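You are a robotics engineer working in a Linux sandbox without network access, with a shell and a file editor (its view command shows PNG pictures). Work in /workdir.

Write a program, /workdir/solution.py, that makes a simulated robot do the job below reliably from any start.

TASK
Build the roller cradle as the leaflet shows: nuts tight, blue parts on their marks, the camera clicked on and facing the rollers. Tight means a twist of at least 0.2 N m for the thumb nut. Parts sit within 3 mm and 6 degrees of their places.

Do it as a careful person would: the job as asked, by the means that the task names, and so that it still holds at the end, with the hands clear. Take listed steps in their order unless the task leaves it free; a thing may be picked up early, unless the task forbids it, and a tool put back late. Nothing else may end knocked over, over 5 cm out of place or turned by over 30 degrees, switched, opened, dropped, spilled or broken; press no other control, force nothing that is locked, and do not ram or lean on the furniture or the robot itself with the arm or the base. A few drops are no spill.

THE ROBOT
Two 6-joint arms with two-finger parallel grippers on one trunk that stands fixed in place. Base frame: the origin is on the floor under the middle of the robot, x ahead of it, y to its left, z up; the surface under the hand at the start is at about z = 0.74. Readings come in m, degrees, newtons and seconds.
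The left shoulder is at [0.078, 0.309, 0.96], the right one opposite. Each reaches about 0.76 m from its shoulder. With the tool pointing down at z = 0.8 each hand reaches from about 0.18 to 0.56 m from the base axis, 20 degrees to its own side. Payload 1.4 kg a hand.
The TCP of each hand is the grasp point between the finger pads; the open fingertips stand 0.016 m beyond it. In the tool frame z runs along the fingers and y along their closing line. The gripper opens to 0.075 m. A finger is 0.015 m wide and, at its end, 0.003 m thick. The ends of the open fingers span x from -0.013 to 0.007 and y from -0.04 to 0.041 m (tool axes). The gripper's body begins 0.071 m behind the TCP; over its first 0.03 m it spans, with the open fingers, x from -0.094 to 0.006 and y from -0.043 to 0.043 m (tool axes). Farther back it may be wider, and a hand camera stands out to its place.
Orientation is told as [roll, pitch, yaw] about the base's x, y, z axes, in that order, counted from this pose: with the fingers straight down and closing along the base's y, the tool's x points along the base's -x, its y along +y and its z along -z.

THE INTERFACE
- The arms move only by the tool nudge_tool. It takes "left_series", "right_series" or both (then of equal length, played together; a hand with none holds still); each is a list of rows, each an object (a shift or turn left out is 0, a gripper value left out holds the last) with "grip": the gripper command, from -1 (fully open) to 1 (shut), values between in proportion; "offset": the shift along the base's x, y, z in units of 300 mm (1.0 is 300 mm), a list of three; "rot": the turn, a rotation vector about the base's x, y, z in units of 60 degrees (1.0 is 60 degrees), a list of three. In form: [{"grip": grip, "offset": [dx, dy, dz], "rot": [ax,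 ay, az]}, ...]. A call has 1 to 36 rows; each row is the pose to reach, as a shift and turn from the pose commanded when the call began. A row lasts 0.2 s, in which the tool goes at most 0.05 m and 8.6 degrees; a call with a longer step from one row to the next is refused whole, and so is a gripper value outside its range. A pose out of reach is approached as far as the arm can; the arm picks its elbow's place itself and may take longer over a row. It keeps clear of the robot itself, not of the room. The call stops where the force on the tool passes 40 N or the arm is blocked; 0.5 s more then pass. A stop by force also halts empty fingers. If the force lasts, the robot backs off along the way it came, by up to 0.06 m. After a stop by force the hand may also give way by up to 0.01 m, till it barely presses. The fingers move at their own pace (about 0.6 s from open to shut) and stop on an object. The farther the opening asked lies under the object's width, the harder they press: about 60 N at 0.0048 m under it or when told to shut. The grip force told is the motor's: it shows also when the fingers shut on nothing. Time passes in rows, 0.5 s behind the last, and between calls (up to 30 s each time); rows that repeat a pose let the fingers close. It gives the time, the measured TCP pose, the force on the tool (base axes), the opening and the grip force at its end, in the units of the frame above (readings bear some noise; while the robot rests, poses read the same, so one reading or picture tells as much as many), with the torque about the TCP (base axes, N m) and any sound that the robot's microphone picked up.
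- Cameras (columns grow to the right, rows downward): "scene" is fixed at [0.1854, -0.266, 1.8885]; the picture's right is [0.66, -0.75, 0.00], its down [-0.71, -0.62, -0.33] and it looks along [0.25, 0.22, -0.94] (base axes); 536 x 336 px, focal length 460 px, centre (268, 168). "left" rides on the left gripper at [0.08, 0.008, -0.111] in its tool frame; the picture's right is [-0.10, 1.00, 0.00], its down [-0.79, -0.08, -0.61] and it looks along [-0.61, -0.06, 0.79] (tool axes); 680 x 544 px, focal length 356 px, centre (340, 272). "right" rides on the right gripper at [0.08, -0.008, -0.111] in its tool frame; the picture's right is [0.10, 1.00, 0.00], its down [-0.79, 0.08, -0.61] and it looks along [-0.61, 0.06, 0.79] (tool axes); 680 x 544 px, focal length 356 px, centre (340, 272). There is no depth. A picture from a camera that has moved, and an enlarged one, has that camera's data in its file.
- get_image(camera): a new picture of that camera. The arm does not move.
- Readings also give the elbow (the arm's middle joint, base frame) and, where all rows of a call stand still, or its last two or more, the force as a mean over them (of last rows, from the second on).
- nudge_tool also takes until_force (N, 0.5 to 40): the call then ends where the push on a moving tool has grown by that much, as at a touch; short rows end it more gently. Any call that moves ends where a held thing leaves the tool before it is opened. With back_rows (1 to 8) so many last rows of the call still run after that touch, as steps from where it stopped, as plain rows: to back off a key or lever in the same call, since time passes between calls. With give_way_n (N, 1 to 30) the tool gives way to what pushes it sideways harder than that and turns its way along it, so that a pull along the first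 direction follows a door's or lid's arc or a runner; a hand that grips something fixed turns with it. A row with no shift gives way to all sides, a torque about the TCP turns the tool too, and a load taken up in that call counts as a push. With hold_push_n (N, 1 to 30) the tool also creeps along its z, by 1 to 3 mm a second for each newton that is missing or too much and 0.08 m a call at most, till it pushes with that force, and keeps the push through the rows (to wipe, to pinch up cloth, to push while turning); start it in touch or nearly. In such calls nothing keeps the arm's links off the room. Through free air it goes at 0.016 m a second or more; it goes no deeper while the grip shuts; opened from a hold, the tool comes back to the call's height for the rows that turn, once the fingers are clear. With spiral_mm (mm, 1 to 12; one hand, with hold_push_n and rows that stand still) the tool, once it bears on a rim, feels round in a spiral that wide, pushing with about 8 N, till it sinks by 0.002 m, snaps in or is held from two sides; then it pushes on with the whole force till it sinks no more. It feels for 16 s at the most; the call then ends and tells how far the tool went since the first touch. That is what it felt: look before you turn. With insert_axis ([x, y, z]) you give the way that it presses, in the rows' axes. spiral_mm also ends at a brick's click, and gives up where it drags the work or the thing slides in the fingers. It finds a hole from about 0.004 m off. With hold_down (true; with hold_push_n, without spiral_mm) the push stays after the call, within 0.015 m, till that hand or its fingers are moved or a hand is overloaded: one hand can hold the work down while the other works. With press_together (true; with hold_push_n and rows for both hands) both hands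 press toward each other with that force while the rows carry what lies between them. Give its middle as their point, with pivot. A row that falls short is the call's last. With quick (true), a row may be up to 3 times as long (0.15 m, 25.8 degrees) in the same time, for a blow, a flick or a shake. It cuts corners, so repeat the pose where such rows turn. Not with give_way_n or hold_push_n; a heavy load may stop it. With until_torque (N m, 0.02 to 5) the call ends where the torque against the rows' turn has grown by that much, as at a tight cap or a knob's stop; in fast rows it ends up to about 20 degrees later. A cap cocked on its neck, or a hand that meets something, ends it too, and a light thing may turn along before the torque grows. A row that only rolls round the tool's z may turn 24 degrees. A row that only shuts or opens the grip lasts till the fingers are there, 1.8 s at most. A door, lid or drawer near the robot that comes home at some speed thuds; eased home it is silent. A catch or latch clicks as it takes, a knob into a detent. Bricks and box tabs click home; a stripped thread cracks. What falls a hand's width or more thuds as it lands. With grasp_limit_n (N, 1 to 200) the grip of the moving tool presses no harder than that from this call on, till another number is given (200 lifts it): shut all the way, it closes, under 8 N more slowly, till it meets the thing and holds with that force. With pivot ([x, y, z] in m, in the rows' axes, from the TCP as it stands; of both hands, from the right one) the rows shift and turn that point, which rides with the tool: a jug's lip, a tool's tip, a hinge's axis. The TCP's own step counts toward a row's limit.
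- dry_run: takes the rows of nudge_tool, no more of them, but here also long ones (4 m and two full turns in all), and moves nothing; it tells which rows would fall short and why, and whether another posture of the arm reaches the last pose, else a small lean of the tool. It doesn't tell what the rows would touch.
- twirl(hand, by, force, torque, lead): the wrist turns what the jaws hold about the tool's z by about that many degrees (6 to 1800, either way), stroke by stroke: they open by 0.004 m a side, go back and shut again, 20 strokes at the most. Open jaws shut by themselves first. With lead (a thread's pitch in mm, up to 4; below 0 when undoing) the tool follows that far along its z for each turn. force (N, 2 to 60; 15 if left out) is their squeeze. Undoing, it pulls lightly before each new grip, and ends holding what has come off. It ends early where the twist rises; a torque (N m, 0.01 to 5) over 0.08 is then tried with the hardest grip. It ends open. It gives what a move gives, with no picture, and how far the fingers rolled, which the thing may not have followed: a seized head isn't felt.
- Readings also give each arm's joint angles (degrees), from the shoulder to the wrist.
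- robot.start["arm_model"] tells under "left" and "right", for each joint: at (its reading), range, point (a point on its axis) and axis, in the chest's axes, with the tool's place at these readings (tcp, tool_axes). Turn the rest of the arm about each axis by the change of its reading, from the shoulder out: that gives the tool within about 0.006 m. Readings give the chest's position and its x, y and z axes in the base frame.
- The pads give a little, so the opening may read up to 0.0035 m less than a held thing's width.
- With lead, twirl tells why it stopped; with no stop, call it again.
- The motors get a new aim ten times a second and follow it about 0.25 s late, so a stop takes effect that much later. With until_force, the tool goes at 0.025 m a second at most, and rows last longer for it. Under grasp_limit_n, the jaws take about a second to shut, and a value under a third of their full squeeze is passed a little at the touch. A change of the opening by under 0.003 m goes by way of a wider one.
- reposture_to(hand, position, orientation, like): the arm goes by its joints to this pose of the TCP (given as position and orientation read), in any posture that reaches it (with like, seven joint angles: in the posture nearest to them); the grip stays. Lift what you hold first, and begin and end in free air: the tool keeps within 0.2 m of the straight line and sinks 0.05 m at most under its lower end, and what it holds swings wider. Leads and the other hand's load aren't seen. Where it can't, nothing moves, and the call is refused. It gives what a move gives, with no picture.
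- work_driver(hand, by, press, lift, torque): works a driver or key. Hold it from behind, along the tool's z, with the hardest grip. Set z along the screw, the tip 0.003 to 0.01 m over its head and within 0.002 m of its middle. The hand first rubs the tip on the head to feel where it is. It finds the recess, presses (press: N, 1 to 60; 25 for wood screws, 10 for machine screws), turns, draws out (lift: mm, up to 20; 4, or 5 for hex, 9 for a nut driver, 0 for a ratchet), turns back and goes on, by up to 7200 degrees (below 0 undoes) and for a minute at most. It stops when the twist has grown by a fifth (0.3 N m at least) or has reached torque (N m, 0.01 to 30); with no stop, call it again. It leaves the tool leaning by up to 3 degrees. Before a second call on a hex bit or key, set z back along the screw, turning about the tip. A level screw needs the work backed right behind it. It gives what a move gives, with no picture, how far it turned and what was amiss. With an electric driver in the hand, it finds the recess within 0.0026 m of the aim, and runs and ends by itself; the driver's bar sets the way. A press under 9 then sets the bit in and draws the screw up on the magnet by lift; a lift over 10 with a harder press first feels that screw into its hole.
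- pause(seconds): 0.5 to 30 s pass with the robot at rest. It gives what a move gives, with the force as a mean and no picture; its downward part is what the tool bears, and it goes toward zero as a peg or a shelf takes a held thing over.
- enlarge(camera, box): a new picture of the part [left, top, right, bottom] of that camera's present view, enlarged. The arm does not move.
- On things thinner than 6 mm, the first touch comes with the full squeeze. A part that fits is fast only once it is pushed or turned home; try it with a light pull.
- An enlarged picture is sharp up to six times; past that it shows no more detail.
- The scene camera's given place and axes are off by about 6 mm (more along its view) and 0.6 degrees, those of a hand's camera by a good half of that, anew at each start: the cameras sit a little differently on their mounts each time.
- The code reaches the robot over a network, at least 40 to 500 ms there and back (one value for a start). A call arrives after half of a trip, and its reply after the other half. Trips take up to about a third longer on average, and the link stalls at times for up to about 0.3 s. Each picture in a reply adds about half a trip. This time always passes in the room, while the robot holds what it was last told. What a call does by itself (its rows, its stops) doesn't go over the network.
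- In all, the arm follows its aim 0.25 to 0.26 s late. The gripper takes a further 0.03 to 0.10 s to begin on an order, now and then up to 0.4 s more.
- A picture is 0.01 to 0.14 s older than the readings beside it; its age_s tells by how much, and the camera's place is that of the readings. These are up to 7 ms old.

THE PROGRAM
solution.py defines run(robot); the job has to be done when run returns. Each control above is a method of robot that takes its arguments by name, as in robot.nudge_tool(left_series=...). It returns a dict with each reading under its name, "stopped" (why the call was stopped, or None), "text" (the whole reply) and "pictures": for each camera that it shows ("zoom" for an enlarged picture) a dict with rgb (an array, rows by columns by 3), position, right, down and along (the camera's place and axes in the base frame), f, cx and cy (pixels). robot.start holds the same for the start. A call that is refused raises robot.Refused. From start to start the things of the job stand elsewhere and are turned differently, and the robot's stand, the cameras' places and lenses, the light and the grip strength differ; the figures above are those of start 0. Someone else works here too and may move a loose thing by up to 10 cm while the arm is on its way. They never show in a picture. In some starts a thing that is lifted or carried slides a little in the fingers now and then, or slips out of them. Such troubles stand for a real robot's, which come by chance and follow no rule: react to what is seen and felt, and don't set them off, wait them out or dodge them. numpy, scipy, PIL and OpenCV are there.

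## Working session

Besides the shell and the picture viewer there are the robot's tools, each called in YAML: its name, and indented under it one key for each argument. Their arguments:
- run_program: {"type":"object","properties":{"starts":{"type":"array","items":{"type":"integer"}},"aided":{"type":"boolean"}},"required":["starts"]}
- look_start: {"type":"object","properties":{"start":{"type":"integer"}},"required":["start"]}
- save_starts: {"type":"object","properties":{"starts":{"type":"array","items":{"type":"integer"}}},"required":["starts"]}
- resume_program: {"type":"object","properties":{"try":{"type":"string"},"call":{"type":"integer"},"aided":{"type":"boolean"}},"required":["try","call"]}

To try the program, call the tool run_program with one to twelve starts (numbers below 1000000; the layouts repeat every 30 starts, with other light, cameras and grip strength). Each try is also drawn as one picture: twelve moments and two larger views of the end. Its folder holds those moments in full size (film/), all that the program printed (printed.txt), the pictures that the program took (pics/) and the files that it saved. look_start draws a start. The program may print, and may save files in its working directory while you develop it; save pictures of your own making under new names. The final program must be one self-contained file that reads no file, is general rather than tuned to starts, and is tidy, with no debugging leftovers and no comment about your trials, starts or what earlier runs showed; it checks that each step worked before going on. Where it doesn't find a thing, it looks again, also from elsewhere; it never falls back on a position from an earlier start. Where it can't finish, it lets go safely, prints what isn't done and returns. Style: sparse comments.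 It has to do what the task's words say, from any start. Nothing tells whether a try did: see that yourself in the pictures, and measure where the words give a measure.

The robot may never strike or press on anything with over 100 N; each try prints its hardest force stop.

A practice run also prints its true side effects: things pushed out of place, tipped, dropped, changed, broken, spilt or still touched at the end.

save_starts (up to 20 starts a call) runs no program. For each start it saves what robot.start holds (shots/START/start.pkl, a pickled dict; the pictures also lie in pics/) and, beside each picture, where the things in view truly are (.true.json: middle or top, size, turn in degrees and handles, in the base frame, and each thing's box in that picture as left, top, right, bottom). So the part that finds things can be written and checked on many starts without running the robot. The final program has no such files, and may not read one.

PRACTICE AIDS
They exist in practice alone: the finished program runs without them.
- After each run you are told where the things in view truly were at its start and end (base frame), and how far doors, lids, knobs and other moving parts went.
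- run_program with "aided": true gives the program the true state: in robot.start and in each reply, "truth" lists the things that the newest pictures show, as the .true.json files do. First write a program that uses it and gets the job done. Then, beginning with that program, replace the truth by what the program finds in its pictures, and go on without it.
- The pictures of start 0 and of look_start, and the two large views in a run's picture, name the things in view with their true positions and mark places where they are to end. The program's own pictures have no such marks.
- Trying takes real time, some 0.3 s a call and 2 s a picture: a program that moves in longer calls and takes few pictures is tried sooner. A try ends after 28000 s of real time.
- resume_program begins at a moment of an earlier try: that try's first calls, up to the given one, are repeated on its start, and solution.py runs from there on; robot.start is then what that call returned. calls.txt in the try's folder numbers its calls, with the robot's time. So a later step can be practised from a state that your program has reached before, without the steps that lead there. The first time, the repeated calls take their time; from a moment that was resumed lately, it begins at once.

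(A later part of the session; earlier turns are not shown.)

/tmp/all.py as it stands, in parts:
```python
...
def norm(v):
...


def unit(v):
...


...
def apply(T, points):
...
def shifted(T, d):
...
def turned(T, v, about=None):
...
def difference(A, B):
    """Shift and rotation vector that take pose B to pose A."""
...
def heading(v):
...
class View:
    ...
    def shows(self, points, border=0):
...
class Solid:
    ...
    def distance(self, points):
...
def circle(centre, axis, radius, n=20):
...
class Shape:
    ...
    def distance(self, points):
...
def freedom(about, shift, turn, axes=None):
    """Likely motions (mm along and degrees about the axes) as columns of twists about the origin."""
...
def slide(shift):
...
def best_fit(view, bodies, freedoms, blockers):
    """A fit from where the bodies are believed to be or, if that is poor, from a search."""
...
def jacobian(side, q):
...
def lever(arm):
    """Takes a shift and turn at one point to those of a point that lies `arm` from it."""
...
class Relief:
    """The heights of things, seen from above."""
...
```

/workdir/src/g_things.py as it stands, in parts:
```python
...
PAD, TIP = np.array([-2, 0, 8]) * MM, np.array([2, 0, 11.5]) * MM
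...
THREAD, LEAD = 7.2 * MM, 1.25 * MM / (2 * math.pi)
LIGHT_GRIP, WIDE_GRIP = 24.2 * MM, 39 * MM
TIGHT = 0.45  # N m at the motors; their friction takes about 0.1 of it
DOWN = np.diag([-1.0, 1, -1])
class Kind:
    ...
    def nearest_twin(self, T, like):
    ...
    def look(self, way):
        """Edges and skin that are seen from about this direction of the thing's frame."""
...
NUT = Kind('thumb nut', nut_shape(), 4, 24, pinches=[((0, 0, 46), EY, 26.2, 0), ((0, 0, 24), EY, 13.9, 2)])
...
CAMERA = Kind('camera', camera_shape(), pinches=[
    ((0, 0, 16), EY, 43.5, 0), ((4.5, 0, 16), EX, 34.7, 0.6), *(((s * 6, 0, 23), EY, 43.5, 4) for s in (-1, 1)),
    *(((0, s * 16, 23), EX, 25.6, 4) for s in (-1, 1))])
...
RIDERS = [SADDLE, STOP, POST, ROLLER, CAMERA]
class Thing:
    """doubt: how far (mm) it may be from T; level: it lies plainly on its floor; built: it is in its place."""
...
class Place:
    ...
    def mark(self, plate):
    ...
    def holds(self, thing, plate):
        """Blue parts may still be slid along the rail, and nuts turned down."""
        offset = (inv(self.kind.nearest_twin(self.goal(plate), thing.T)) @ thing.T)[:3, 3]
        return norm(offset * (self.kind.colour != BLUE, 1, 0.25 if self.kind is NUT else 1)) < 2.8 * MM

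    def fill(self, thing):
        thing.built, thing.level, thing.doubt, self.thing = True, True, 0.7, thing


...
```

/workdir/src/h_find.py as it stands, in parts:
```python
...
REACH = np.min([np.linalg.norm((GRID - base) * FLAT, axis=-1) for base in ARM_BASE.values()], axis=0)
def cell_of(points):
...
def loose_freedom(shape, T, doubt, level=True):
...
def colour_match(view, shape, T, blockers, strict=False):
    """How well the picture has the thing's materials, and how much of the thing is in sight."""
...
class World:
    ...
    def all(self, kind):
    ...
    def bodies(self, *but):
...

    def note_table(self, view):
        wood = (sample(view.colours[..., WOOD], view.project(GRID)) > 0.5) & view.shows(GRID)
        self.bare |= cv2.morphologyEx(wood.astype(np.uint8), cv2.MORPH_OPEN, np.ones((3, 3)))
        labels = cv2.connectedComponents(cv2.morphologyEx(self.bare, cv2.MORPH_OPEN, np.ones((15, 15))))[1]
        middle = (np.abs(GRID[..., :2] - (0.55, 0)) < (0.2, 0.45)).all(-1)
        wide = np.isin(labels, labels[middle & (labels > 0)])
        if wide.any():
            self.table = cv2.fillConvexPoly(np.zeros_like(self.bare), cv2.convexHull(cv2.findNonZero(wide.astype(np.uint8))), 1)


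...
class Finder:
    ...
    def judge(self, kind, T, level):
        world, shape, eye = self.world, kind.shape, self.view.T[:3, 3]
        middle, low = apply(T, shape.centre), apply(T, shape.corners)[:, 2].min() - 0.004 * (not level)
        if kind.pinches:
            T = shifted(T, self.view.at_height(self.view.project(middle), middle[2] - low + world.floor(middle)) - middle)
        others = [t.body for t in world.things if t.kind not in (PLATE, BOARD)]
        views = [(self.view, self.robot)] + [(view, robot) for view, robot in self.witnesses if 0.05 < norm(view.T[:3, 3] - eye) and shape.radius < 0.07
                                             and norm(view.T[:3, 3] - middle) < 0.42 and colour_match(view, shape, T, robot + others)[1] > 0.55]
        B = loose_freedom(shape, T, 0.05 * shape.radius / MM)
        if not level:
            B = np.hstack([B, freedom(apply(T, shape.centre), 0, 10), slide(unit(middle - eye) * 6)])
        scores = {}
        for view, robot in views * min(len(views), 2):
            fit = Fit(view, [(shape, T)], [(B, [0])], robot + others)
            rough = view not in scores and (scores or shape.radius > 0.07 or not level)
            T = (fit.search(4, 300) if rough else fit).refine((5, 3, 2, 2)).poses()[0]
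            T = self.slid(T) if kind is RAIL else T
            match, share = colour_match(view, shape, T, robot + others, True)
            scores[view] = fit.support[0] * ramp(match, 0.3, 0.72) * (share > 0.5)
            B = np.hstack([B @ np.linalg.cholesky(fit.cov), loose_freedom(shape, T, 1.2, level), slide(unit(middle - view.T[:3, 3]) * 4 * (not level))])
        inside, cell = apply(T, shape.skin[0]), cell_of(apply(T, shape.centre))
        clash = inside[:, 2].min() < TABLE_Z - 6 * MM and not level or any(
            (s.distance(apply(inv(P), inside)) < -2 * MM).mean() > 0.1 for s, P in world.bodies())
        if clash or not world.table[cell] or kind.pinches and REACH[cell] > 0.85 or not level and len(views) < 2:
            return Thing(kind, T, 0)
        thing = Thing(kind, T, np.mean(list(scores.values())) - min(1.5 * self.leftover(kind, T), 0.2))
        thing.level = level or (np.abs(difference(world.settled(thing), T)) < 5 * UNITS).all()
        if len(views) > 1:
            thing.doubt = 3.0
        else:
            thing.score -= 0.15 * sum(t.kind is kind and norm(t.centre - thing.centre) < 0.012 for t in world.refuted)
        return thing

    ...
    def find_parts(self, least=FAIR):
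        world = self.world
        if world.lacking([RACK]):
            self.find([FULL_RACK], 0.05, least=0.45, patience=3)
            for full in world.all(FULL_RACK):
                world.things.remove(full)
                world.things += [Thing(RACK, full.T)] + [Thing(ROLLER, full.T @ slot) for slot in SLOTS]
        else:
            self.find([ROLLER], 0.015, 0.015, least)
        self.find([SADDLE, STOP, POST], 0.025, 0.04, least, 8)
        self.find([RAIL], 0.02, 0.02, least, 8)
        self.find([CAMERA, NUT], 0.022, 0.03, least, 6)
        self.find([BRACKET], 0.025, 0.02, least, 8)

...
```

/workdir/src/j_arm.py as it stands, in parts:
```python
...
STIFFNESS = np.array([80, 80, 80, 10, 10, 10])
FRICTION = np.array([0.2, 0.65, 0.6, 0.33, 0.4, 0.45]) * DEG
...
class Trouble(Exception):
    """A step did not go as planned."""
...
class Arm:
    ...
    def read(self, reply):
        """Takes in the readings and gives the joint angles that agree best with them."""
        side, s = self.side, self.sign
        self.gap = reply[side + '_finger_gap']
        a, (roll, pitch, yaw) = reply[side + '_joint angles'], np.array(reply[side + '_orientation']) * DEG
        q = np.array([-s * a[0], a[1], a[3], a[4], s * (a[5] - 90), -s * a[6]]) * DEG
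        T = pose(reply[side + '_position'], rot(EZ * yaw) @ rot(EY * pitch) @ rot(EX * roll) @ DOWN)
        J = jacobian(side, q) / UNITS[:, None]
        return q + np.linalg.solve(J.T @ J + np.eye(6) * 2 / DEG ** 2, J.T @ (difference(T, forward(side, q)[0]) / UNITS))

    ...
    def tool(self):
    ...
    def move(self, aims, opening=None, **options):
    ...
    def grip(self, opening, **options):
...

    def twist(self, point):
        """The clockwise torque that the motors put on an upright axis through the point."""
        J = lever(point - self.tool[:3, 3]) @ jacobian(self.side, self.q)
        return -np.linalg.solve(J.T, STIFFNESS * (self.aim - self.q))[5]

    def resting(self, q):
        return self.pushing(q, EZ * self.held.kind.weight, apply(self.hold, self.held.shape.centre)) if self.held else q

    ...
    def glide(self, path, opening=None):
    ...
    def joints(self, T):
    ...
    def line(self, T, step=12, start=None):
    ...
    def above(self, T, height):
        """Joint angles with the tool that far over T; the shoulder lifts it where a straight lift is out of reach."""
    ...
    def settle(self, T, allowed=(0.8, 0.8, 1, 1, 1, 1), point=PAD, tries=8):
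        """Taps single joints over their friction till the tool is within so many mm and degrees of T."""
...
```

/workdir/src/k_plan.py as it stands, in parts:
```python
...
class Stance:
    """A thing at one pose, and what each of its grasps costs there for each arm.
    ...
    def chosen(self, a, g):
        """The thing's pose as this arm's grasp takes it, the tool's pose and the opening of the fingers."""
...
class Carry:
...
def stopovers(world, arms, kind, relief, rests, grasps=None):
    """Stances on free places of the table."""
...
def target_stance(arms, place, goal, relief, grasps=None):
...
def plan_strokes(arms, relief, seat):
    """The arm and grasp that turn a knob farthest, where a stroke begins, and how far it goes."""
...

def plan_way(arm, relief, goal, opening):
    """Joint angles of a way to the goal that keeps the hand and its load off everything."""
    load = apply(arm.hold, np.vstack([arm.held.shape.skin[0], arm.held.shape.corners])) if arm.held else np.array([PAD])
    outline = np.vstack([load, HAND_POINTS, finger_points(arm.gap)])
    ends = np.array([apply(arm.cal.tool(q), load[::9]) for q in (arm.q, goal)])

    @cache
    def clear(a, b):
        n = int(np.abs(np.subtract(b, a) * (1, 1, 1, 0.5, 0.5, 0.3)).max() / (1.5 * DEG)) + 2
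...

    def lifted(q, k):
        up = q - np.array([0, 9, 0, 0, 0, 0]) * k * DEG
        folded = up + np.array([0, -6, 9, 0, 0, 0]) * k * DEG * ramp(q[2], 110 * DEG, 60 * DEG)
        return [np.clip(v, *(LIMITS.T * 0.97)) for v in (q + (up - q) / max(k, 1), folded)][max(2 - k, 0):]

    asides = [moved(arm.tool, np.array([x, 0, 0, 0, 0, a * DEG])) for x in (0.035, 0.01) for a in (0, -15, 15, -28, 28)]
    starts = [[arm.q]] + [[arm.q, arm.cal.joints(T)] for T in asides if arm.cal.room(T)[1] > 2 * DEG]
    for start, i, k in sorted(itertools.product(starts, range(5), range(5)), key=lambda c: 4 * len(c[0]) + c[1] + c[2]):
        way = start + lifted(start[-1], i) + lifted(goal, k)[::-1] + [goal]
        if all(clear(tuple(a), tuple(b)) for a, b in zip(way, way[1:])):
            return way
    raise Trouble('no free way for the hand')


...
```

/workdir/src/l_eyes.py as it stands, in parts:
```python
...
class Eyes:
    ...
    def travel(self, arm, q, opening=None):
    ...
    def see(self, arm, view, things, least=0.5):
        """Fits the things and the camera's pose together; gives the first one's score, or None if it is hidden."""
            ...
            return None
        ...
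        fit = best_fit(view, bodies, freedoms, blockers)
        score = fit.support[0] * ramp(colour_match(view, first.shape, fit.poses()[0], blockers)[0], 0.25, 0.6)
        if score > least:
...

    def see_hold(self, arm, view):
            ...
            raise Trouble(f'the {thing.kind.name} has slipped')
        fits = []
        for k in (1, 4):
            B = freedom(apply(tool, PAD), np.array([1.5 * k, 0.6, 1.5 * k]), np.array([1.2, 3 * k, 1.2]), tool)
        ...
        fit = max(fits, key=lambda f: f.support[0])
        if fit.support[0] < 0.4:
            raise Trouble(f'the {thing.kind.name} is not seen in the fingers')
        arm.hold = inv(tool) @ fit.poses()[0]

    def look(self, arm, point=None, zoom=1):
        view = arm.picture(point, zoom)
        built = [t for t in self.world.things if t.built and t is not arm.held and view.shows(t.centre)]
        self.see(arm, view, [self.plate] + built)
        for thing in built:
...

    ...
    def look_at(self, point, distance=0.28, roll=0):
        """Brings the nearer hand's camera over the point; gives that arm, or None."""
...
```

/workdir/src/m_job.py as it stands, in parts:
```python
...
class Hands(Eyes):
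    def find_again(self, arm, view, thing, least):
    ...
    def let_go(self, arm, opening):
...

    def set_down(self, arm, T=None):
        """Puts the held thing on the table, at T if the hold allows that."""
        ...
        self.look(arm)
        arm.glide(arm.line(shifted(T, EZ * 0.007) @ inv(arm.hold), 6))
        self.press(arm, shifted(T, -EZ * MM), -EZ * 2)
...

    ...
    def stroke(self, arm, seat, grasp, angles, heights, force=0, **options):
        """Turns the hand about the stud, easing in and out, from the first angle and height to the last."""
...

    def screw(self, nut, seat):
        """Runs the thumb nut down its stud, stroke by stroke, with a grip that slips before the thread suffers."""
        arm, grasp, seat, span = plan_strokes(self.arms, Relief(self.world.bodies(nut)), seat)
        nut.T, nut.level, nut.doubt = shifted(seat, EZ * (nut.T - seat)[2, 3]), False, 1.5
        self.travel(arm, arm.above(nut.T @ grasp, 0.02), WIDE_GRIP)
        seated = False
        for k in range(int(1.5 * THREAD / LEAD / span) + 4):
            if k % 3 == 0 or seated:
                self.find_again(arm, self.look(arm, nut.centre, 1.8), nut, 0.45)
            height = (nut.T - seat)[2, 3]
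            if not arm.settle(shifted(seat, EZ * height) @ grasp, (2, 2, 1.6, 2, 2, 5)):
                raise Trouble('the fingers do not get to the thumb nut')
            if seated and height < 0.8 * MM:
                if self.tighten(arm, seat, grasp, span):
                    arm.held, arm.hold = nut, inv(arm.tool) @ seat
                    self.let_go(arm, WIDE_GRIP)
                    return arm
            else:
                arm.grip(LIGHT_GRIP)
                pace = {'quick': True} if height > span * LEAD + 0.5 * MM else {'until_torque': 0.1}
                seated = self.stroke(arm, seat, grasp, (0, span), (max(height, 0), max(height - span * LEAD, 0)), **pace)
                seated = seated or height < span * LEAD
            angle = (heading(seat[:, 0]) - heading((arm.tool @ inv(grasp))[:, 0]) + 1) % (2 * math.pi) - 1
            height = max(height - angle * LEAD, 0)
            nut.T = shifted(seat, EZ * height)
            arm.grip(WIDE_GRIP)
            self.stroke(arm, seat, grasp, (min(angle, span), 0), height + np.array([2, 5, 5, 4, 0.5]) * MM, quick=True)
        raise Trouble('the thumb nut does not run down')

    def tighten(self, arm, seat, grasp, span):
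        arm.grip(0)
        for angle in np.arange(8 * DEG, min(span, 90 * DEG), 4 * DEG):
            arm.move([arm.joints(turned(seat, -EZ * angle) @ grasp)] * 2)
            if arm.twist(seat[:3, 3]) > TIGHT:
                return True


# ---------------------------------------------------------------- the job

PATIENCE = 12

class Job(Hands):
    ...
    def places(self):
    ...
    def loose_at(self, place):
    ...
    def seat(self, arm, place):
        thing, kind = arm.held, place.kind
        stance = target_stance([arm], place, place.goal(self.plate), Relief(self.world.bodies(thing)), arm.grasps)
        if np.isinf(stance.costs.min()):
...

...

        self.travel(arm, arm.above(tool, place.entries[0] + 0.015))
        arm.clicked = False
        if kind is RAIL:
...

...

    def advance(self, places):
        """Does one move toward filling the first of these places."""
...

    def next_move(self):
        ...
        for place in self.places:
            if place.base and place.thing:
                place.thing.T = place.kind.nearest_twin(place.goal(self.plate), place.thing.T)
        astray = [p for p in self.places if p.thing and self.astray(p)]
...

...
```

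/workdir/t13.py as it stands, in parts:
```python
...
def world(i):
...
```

```bash
cd /workdir && grep -h "> true_up" runs/027_*/log.txt | awk '{print $6,$7,$8}' | sort | uniq -c; ./edit <<'E'
sub('src/j_arm.py',('    def twist(self, point):','    def resting(self'),'''    def twist(self, point):
        """The motors' clockwise torque about an upright axis through the point; a joint counts the less, the more friction it has."""
        J = lever(point - self.tool[:3, 3]) @ jacobian(self.side, self.q)
        A = np.vstack([J.T / (STIFFNESS * FRICTION)[:, None], np.eye(6)[3:5] / 0.15])
        return -np.linalg.lstsq(A, np.append((self.aim - self.q) / FRICTION, (0, 0)), rcond=None)[0][5]

''',
"        self.gap = reply[side + '_finger_gap']\n","        self.gap, self.torque = reply[side + '_finger_gap'], reply[side + '_ft_torque']\n")
sub('src/g_things.py',"TIGHT = 0.45  # N m at the motors; their friction takes about 0.1 of it","TIGHT = 0.6  # N m at the motors; their friction takes up to 0.2 of it",
('''        offset = (inv(self.kind.nearest_twin(self.goal(plate), thing.T)) @ thing.T)''','''
    def fill('''),'''        offset = apply(inv(self.kind.nearest_twin(self.goal(plate), thing.T)), thing.centre) - thing.shape.centre
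        return norm(offset * (self.kind.colour != BLUE, 1, 0.25 if self.kind is NUT else 1)) < (5 if self.kind is CAMERA else 3) * MM
''')
sub('src/h_find.py','''    def note_table(self, view):''','''    def bears(self, shape, T):
        """Whether the shape's middle lies amid the places where it touches something."""
        points = apply(T, np.vstack([shape.corners, shape.skin[0]]))
        gaps = np.min([points[:, 2] - TABLE_Z] + [s.distance(apply(inv(P), points)) for s, P in self.bodies()], axis=0)
        touching = points[gaps < 6 * MM] - apply(T, shape.centre)
        return (touching @ circle((0, 0, 0), 2, 1).T).max(0, initial=-1).min() > -6 * MM and points[:, 2].min() > TABLE_Z - 6 * MM

    def has_room(self, shape, T):
        skin, centre = apply(T, shape.skin[0]), apply(T, shape.centre)
        return self.table[cell_of(centre)] and not any(
            (t.shape.distance(apply(inv(t.T), skin)) < -2 * MM).mean() > 0.1 or t.shape is shape and norm(t.centre - centre) < 0.012
            for t in self.things)

    def note_table(self, view):''',
('''        views = [(self.view, self.robot)] + [''','''        B = loose_freedom(shape, T, 0.05'''),'''        views = [(self.view, self.robot)] + [
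            (view, robot) for view, robot in self.witnesses if shape.radius < 0.07 and norm(view.T[:3, 3] - eye) > 0.05
            and norm(view.T[:3, 3] - middle) < 0.42 and colour_match(view, shape, T, robot + others)[1] > 0.55]
''',
('''            B = np.hstack([B @ np.linalg.cholesky''','''            return Thing(kind, T, 0)'''),'''            depth = slide(unit(middle - view.T[:3, 3]) * 4 * (not level))
            B = np.hstack([B @ np.linalg.cholesky(fit.cov), loose_freedom(shape, T, 1.2, level), depth])
        if (not world.has_room(shape, T) or kind.pinches and REACH[cell_of(apply(T, shape.centre))] > 0.85
                or not level and (len(views) < 2 or not world.bears(shape, T))):
''')
sub('src/k_plan.py','''    for start, i, k in sorted(itertools.product(starts, range(5), range(5)), key=lambda c: 4 * len(c[0]) + c[1] + c[2]):
        way = start + lifted(start[-1], i) + lifted(goal, k)[::-1] + [goal]''',
'''    far = norm((ends[1] - ends[0]).mean(0)) > 0.05
    up, down = ((1, 2, 0, 3, 4) if far and end[:, 2].min() < TABLE_Z + 0.13 else range(5) for end in ends)
    for start, i, k in sorted(itertools.product(starts, range(5), range(5)), key=lambda c: 4 * len(c[0]) + c[1] + c[2]):
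        way = start + lifted(start[-1], up[i]) + lifted(goal, down[k])[::-1] + [goal]''',
'''def plan_way(''','''def easiest_stretch(arm, seat, grasp, span):
    """The part of a stroke in which the joints' friction hides the knob's torque least."""
    angles = np.arange(0, span + DEG, 5 * DEG)
    rubbing = np.abs(np.diff([arm.joints(turned(seat, -EZ * a) @ grasp) for a in angles], axis=0)) @ (STIFFNESS * FRICTION)
    steps = min(len(rubbing), 16)
    return angles[np.convolve(rubbing, np.ones(steps), 'valid').argmin()], angles[steps]


def plan_way(''')
sub('src/l_eyes.py',"blockers)[0], 0.25, 0.6)","blockers)[0], 0.2, 0.55)",
('''        fits = []
        for k in (1, 4):''','''        if fit.support[0] < 0.4:
            raise Trouble(f'the {thing.kind.name} is not seen'''),'''        fits, sinking = [], unit(tool[:3, 1] * tool[2, 1] - EZ) * MM
        for k, drop in ((1, 0), (3, 0), (3, 8), (3, 16), (3, 24), (3, 32)):
            B = freedom(apply(tool, PAD), np.array([1.5 * k, 0.6, 1.5 * k]), np.array([1.2, 3.5 * k, 1.2]), tool)
            fits.append(best_fit(view, [(thing.shape, shifted(arm.carried, sinking * drop))], [(B, [0])], blockers))
            if fits[-1].support[0] > 0.7 + 0.1 * (k > 1):
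                break
        fit = fits[np.argmax([f.support[0] - 0.02 * n for n, f in enumerate(fits)])]
''',
'''t is not arm.held and view.shows(t.centre)]''','''t is not arm.held and view.shows(t.centre)
                 and (t.kind not in RIDERS or norm(t.centre - view.T[:3, 3]) < 0.25)]''')
sub('src/m_job.py',('''    def set_down(self, arm, T=None):''','''        arm.glide(arm.line(shifted(T, EZ * 0.007)'''),'''    def bring(self, arm, stance, height):
        """Carries the held thing over a stance, which is planned anew if the thing has slid in the fingers."""
        for _ in range(3):
            hold, (T, tool, opening) = arm.hold, stance().chosen(0, 0)
            self.travel(arm, arm.above(tool, height + 0.025))
            self.look(arm)
            if (np.abs(difference(arm.hold, hold)) < 3.5 * UNITS).all():
                break
        arm.glide([arm.above(T @ inv(arm.hold), height + h * MM) for h in (20, 12, 5, 0)])
        return T, opening

    def set_down(self, arm, wish=None):
        """Puts the held thing on the table, in the pose wished for if the hold allows that."""
        thing, relief = arm.held, Relief(self.world.bodies(arm.held))

        def stance():
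            stances = [] if wish is None else [Stance([arm], thing.kind, wish, relief, grasps=arm.grasps)]
            if not stances or np.isinf(stances[0].costs.min()):
                stances = stopovers(self.world, [arm], thing.kind, relief, thing.kind.rests, arm.grasps)
            best = min(stances, key=lambda s: s.costs.min() + 9 * (s.T[2, 2] < 0.9), default=None)
            if best is None or np.isinf(best.costs.min()):
                raise Trouble(f'there is no free place for the {thing.kind.name}')
            return best

        T, opening = self.bring(arm, stance, 0.015)
''',
('''    def screw(self, nut, seat):''','''

# ---------------------------------------------------------------- the job'''),'''    def screw(self, nut, seat):
        arm, grasp, seat, span = plan_strokes(self.arms, Relief(self.world.bodies(nut)), seat)
        nut.T, nut.level, nut.doubt = shifted(seat, EZ * (nut.T - seat)[2, 3]), False, 1.5
        self.travel(arm, arm.above(nut.T @ grasp, 0.02), WIDE_GRIP)
        self.run_down(arm, nut, seat, grasp, span)
        begin, span = easiest_stretch(arm, seat, grasp, span)
        self.turn_open(arm, seat, grasp, (0, begin))
        self.tighten(arm, nut, turned(seat, -EZ * begin), grasp, span)
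        arm.held, arm.hold = nut, inv(arm.tool) @ seat
        self.let_go(arm, WIDE_GRIP)
        return arm

    def straddle(self, arm, tool):
        if not arm.settle(tool, (2, 2, 1.6, 2, 2, 5)):
            raise Trouble('the fingers do not get to the thumb nut')

    def turn_open(self, arm, seat, grasp, angles, height=0):
        arm.grip(WIDE_GRIP)
        self.stroke(arm, seat, grasp, angles, height + np.array([2, 5, 5, 4, 0.5]) * MM, quick=True)

    def run_down(self, arm, nut, seat, grasp, span):
        """Stroke by stroke, with a grip that slips before the thread suffers."""
        seated = False
        for k in range(int(1.5 * THREAD / LEAD / span) + 4):
            if k % 3 == 0 or seated:
                self.find_again(arm, self.look(arm, nut.centre, 1.8), nut, 0.45)
            height = max((nut.T - seat)[2, 3], 0)
            self.straddle(arm, shifted(seat, EZ * height) @ grasp)
            if seated and height < 0.8 * MM:
                return
            arm.grip(LIGHT_GRIP)
            pace = {'quick': True} if height > span * LEAD + 0.5 * MM else {'until_torque': 0.1}
            seated = self.stroke(arm, seat, grasp, (0, span), (height, max(height - span * LEAD, 0)), **pace) or height < span * LEAD
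            angle = (heading(seat[:, 0]) - heading((arm.tool @ inv(grasp))[:, 0]) + 1) % (2 * math.pi) - 1
            height = max(height - angle * LEAD, 0)
            nut.T = shifted(seat, EZ * height)
            self.turn_open(arm, seat, grasp, (min(angle, span), 0), height)
        raise Trouble('the thumb nut does not run down')

    def tighten(self, arm, nut, seat, grasp, span):
        """Step by step with the hardest grip, till the joints' lag and the torque reading both show the twist."""
        for _ in range(int(450 * DEG / span) + 1):
            self.find_again(arm, self.look(arm, nut.centre, 1.8), nut, 0.45)
            self.straddle(arm, seat @ grasp)
            arm.grip(0)
            angle = twist = 0
            while angle < span:
                angle = min(angle + (10 if twist < TIGHT / 2 else 4) * DEG, span)
                arm.move([arm.joints(turned(seat, -EZ * angle) @ grasp)] * 2)
                twist = arm.twist(apply(seat @ grasp, TIP))
                if twist > TIGHT and arm.torque[2] > 0.6 * TIGHT:
                    return
            arm.move([arm.q])
            self.turn_open(arm, seat, grasp, (span, 0))
        raise Trouble('the thumb nut does not get tight')
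''',
('''        thing, kind = arm.held, place.kind
        stance = target_stance''','''        arm.clicked = False'''),'''        thing, kind, relief = arm.held, place.kind, Relief(self.world.bodies(arm.held))

        def stance():
            for slack in (0, 1.5 * MM, 3 * MM):
                found = target_stance([arm], place, shifted(place.goal(self.plate), EZ * slack), relief, arm.grasps)
                if np.isfinite(found.costs.min()):
                    return found
            raise Trouble(f'the {kind.name} sits badly in the fingers')

        def goal():
            return kind.nearest_twin(place.goal(self.plate), end)

        end, opening = self.bring(arm, stance, place.entries[0] + 0.012)
''',
('''        world = self.world
        for roll, doubt in''','''    def advance('''),'''        world, seen = self.world, set()
        for roll, doubt in ((0, 2), (-60, 4), (60, 4)):
            view = point = None
            for place in sorted(places, key=lambda p: p.mark(self.plate)[1, 3]):
                goal = place.goal(self.plate)
                if not view or norm(goal[:2, 3] - point[:2]) > 0.07:
                    point = goal[:3, 3]
                    arm = self.look_at(point, 0.24, roll)
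                    view = arm and self.look(arm)
                thing = place.thing or self.loose_at(place) or Thing(place.kind, goal)
                thing.level, thing.doubt = thing.built and not roll, doubt
                if view and (self.see(arm, view, [thing]) or 0) > 0.5:
                    seen.add(thing)
                    if place.holds(thing, self.plate):
                        world.things += [thing] * (thing not in world.things)
                        places.remove(place)
                        if place.kind is not NUT:
                            place.fill(thing)
        for place in places:
            if place.thing in seen:
                place.thing.built = False
            elif place.thing:
                world.things.remove(place.thing)
            place.thing = None

''',
'''            if place.base and place.thing:
''','''            if place.thing and place.kind.colour != BLUE:
''')
E
cat edit; cd /tmp/w; python3 /workdir/t35.py | head -7; cd /workdir; grep "> pick <thumb" runs/027_start162/log.txt | cut -c1-120;  grep " world " runs/027_start162/log.txt | head -1 | tr '>' '\n' | grep -A1 "nut\|lack" | tr '\n' ' '
```

```text
      5 camera post [138
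     15 end stop [-138
      3 saddle [-42 0]>
      4 saddle [42 0]>
#!/usr/bin/env python3
import sys; sys.path.insert(0,'/workdir')
from ed import sub
exec(sys.stdin.read())
96 0 ['<thumb nut [555 -100 778]> 0.61 tilt 0']
96 1 ['<thumb nut [598 -72 764]> 0.37 tilt 85', '<thumb nut [593 -80 764]> 0.32 tilt 85']
96 2 ['<thumb nut [562 -98 784]> 0.00 tilt 33', '<thumb nut [568 -97 786]> 0.00 tilt 50']
98 0 ['<thumb nut [556 -100 776]> 0.65 tilt 0']
98 1 ['<thumb nut [572 -115 763]> 0.21 tilt 85', '<thumb nut [605 -96 764]> 0.19 tilt 85']
98 2 ['<thumb nut [565 -106 782]> 0.56 tilt 35', '<thumb nut [569 -102 785]> 0.00 tilt 50']
[ 0.5552 -0.1003  0.7516] [0.7593] (0.6531153321266174, 1.0) (0.6531153321266174, 1.0)
 276  626.4  > pick <thumb nut [374 342 765]> <carry left 2.8 w26 o42 lean 25 to [576 164 756]>
 439  988.7  > pick <thumb nut [727 399 766]> <carry left 10.6 w26 o42 lean 53 to [577 -52 756]>
 630 1437.3  > pick <thumb nut [554 312 765]> <carry left 0.0 w26 o42 lean 15 to [503 164 756]>
 724 1615.1  > pick <thumb nut [450 119 760]> <carry right 3.6 w26 o36 lean 35 to [368 -223 740]>
 747 1662.1  > pick <thumb nut [364 -222 766]> <carry right 0.0 w26 o42 lean 15 to [504 -52 756]>
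92/3 <thumb nut [727 399 766] 82/3 <thumb nut [375 342 766] 88/3 <bracket [524 -196 759] -- 93/3 <thumb nut [553 312 766] 87/3 lack ['thumb nut'] 
```

```bash
cd /workdir; ls; wc -l src/*.py; cat solution.py | head -40; cat build.sh; cat stub.sh
```

```text
__pycache__
a.txt
build.sh
cal.pkl
calib7.pkl
dev.py
dims.py
ed.py
edit
exp0.py
lg.sh
lib.py
log.txt
m.py
o
pics
runs
shots
solution.py
src
start0
stub.sh
t1.py
t10.py
t11.py
t12.py
t13.py
t14.py
t15.py
t2.py
t20.py
t21.py
t22.py
t23.py
t3.py
t30.py
t31.py
t32.py
t33.py
t34.py
t35.py
t36.py
t4.py
t5.py
t6.py
t7.py
t8.py
t9.py
tr.py
v
   146 src/a_geo.py
    61 src/b_kin.py
   154 src/c_shape.py
    98 src/d_parts.py
   176 src/e_fit.py
    93 src/f_cal.py
   182 src/g_things.py
   306 src/h_find.py
    74 src/i_body.py
   211 src/j_arm.py
   216 src/k_plan.py
   229 src/l_eyes.py
   475 src/m_job.py
  2421 total
import sys; sys.path.insert(0,'/workdir')
from dev import *
S.limit=9; S.upto=99
def run(robot): main(robot,full)
#!/bin/bash
cat /workdir/src/*.py > /workdir/solution.py; cp /workdir/solution.py /workdir/final_$(date +%H%M).py.bak
#!/bin/bash
# stub.sh [checkpoint] [limit] [upto]
ck=${1:+,\'$1\'}
printf "import sys; sys.path.insert(0,'/workdir')\nfrom dev import *\nS.limit=${2:-9}; S.upto=${3:-99}\ndef run(robot): main(robot,full$ck)\n" > /workdir/solution.py
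```

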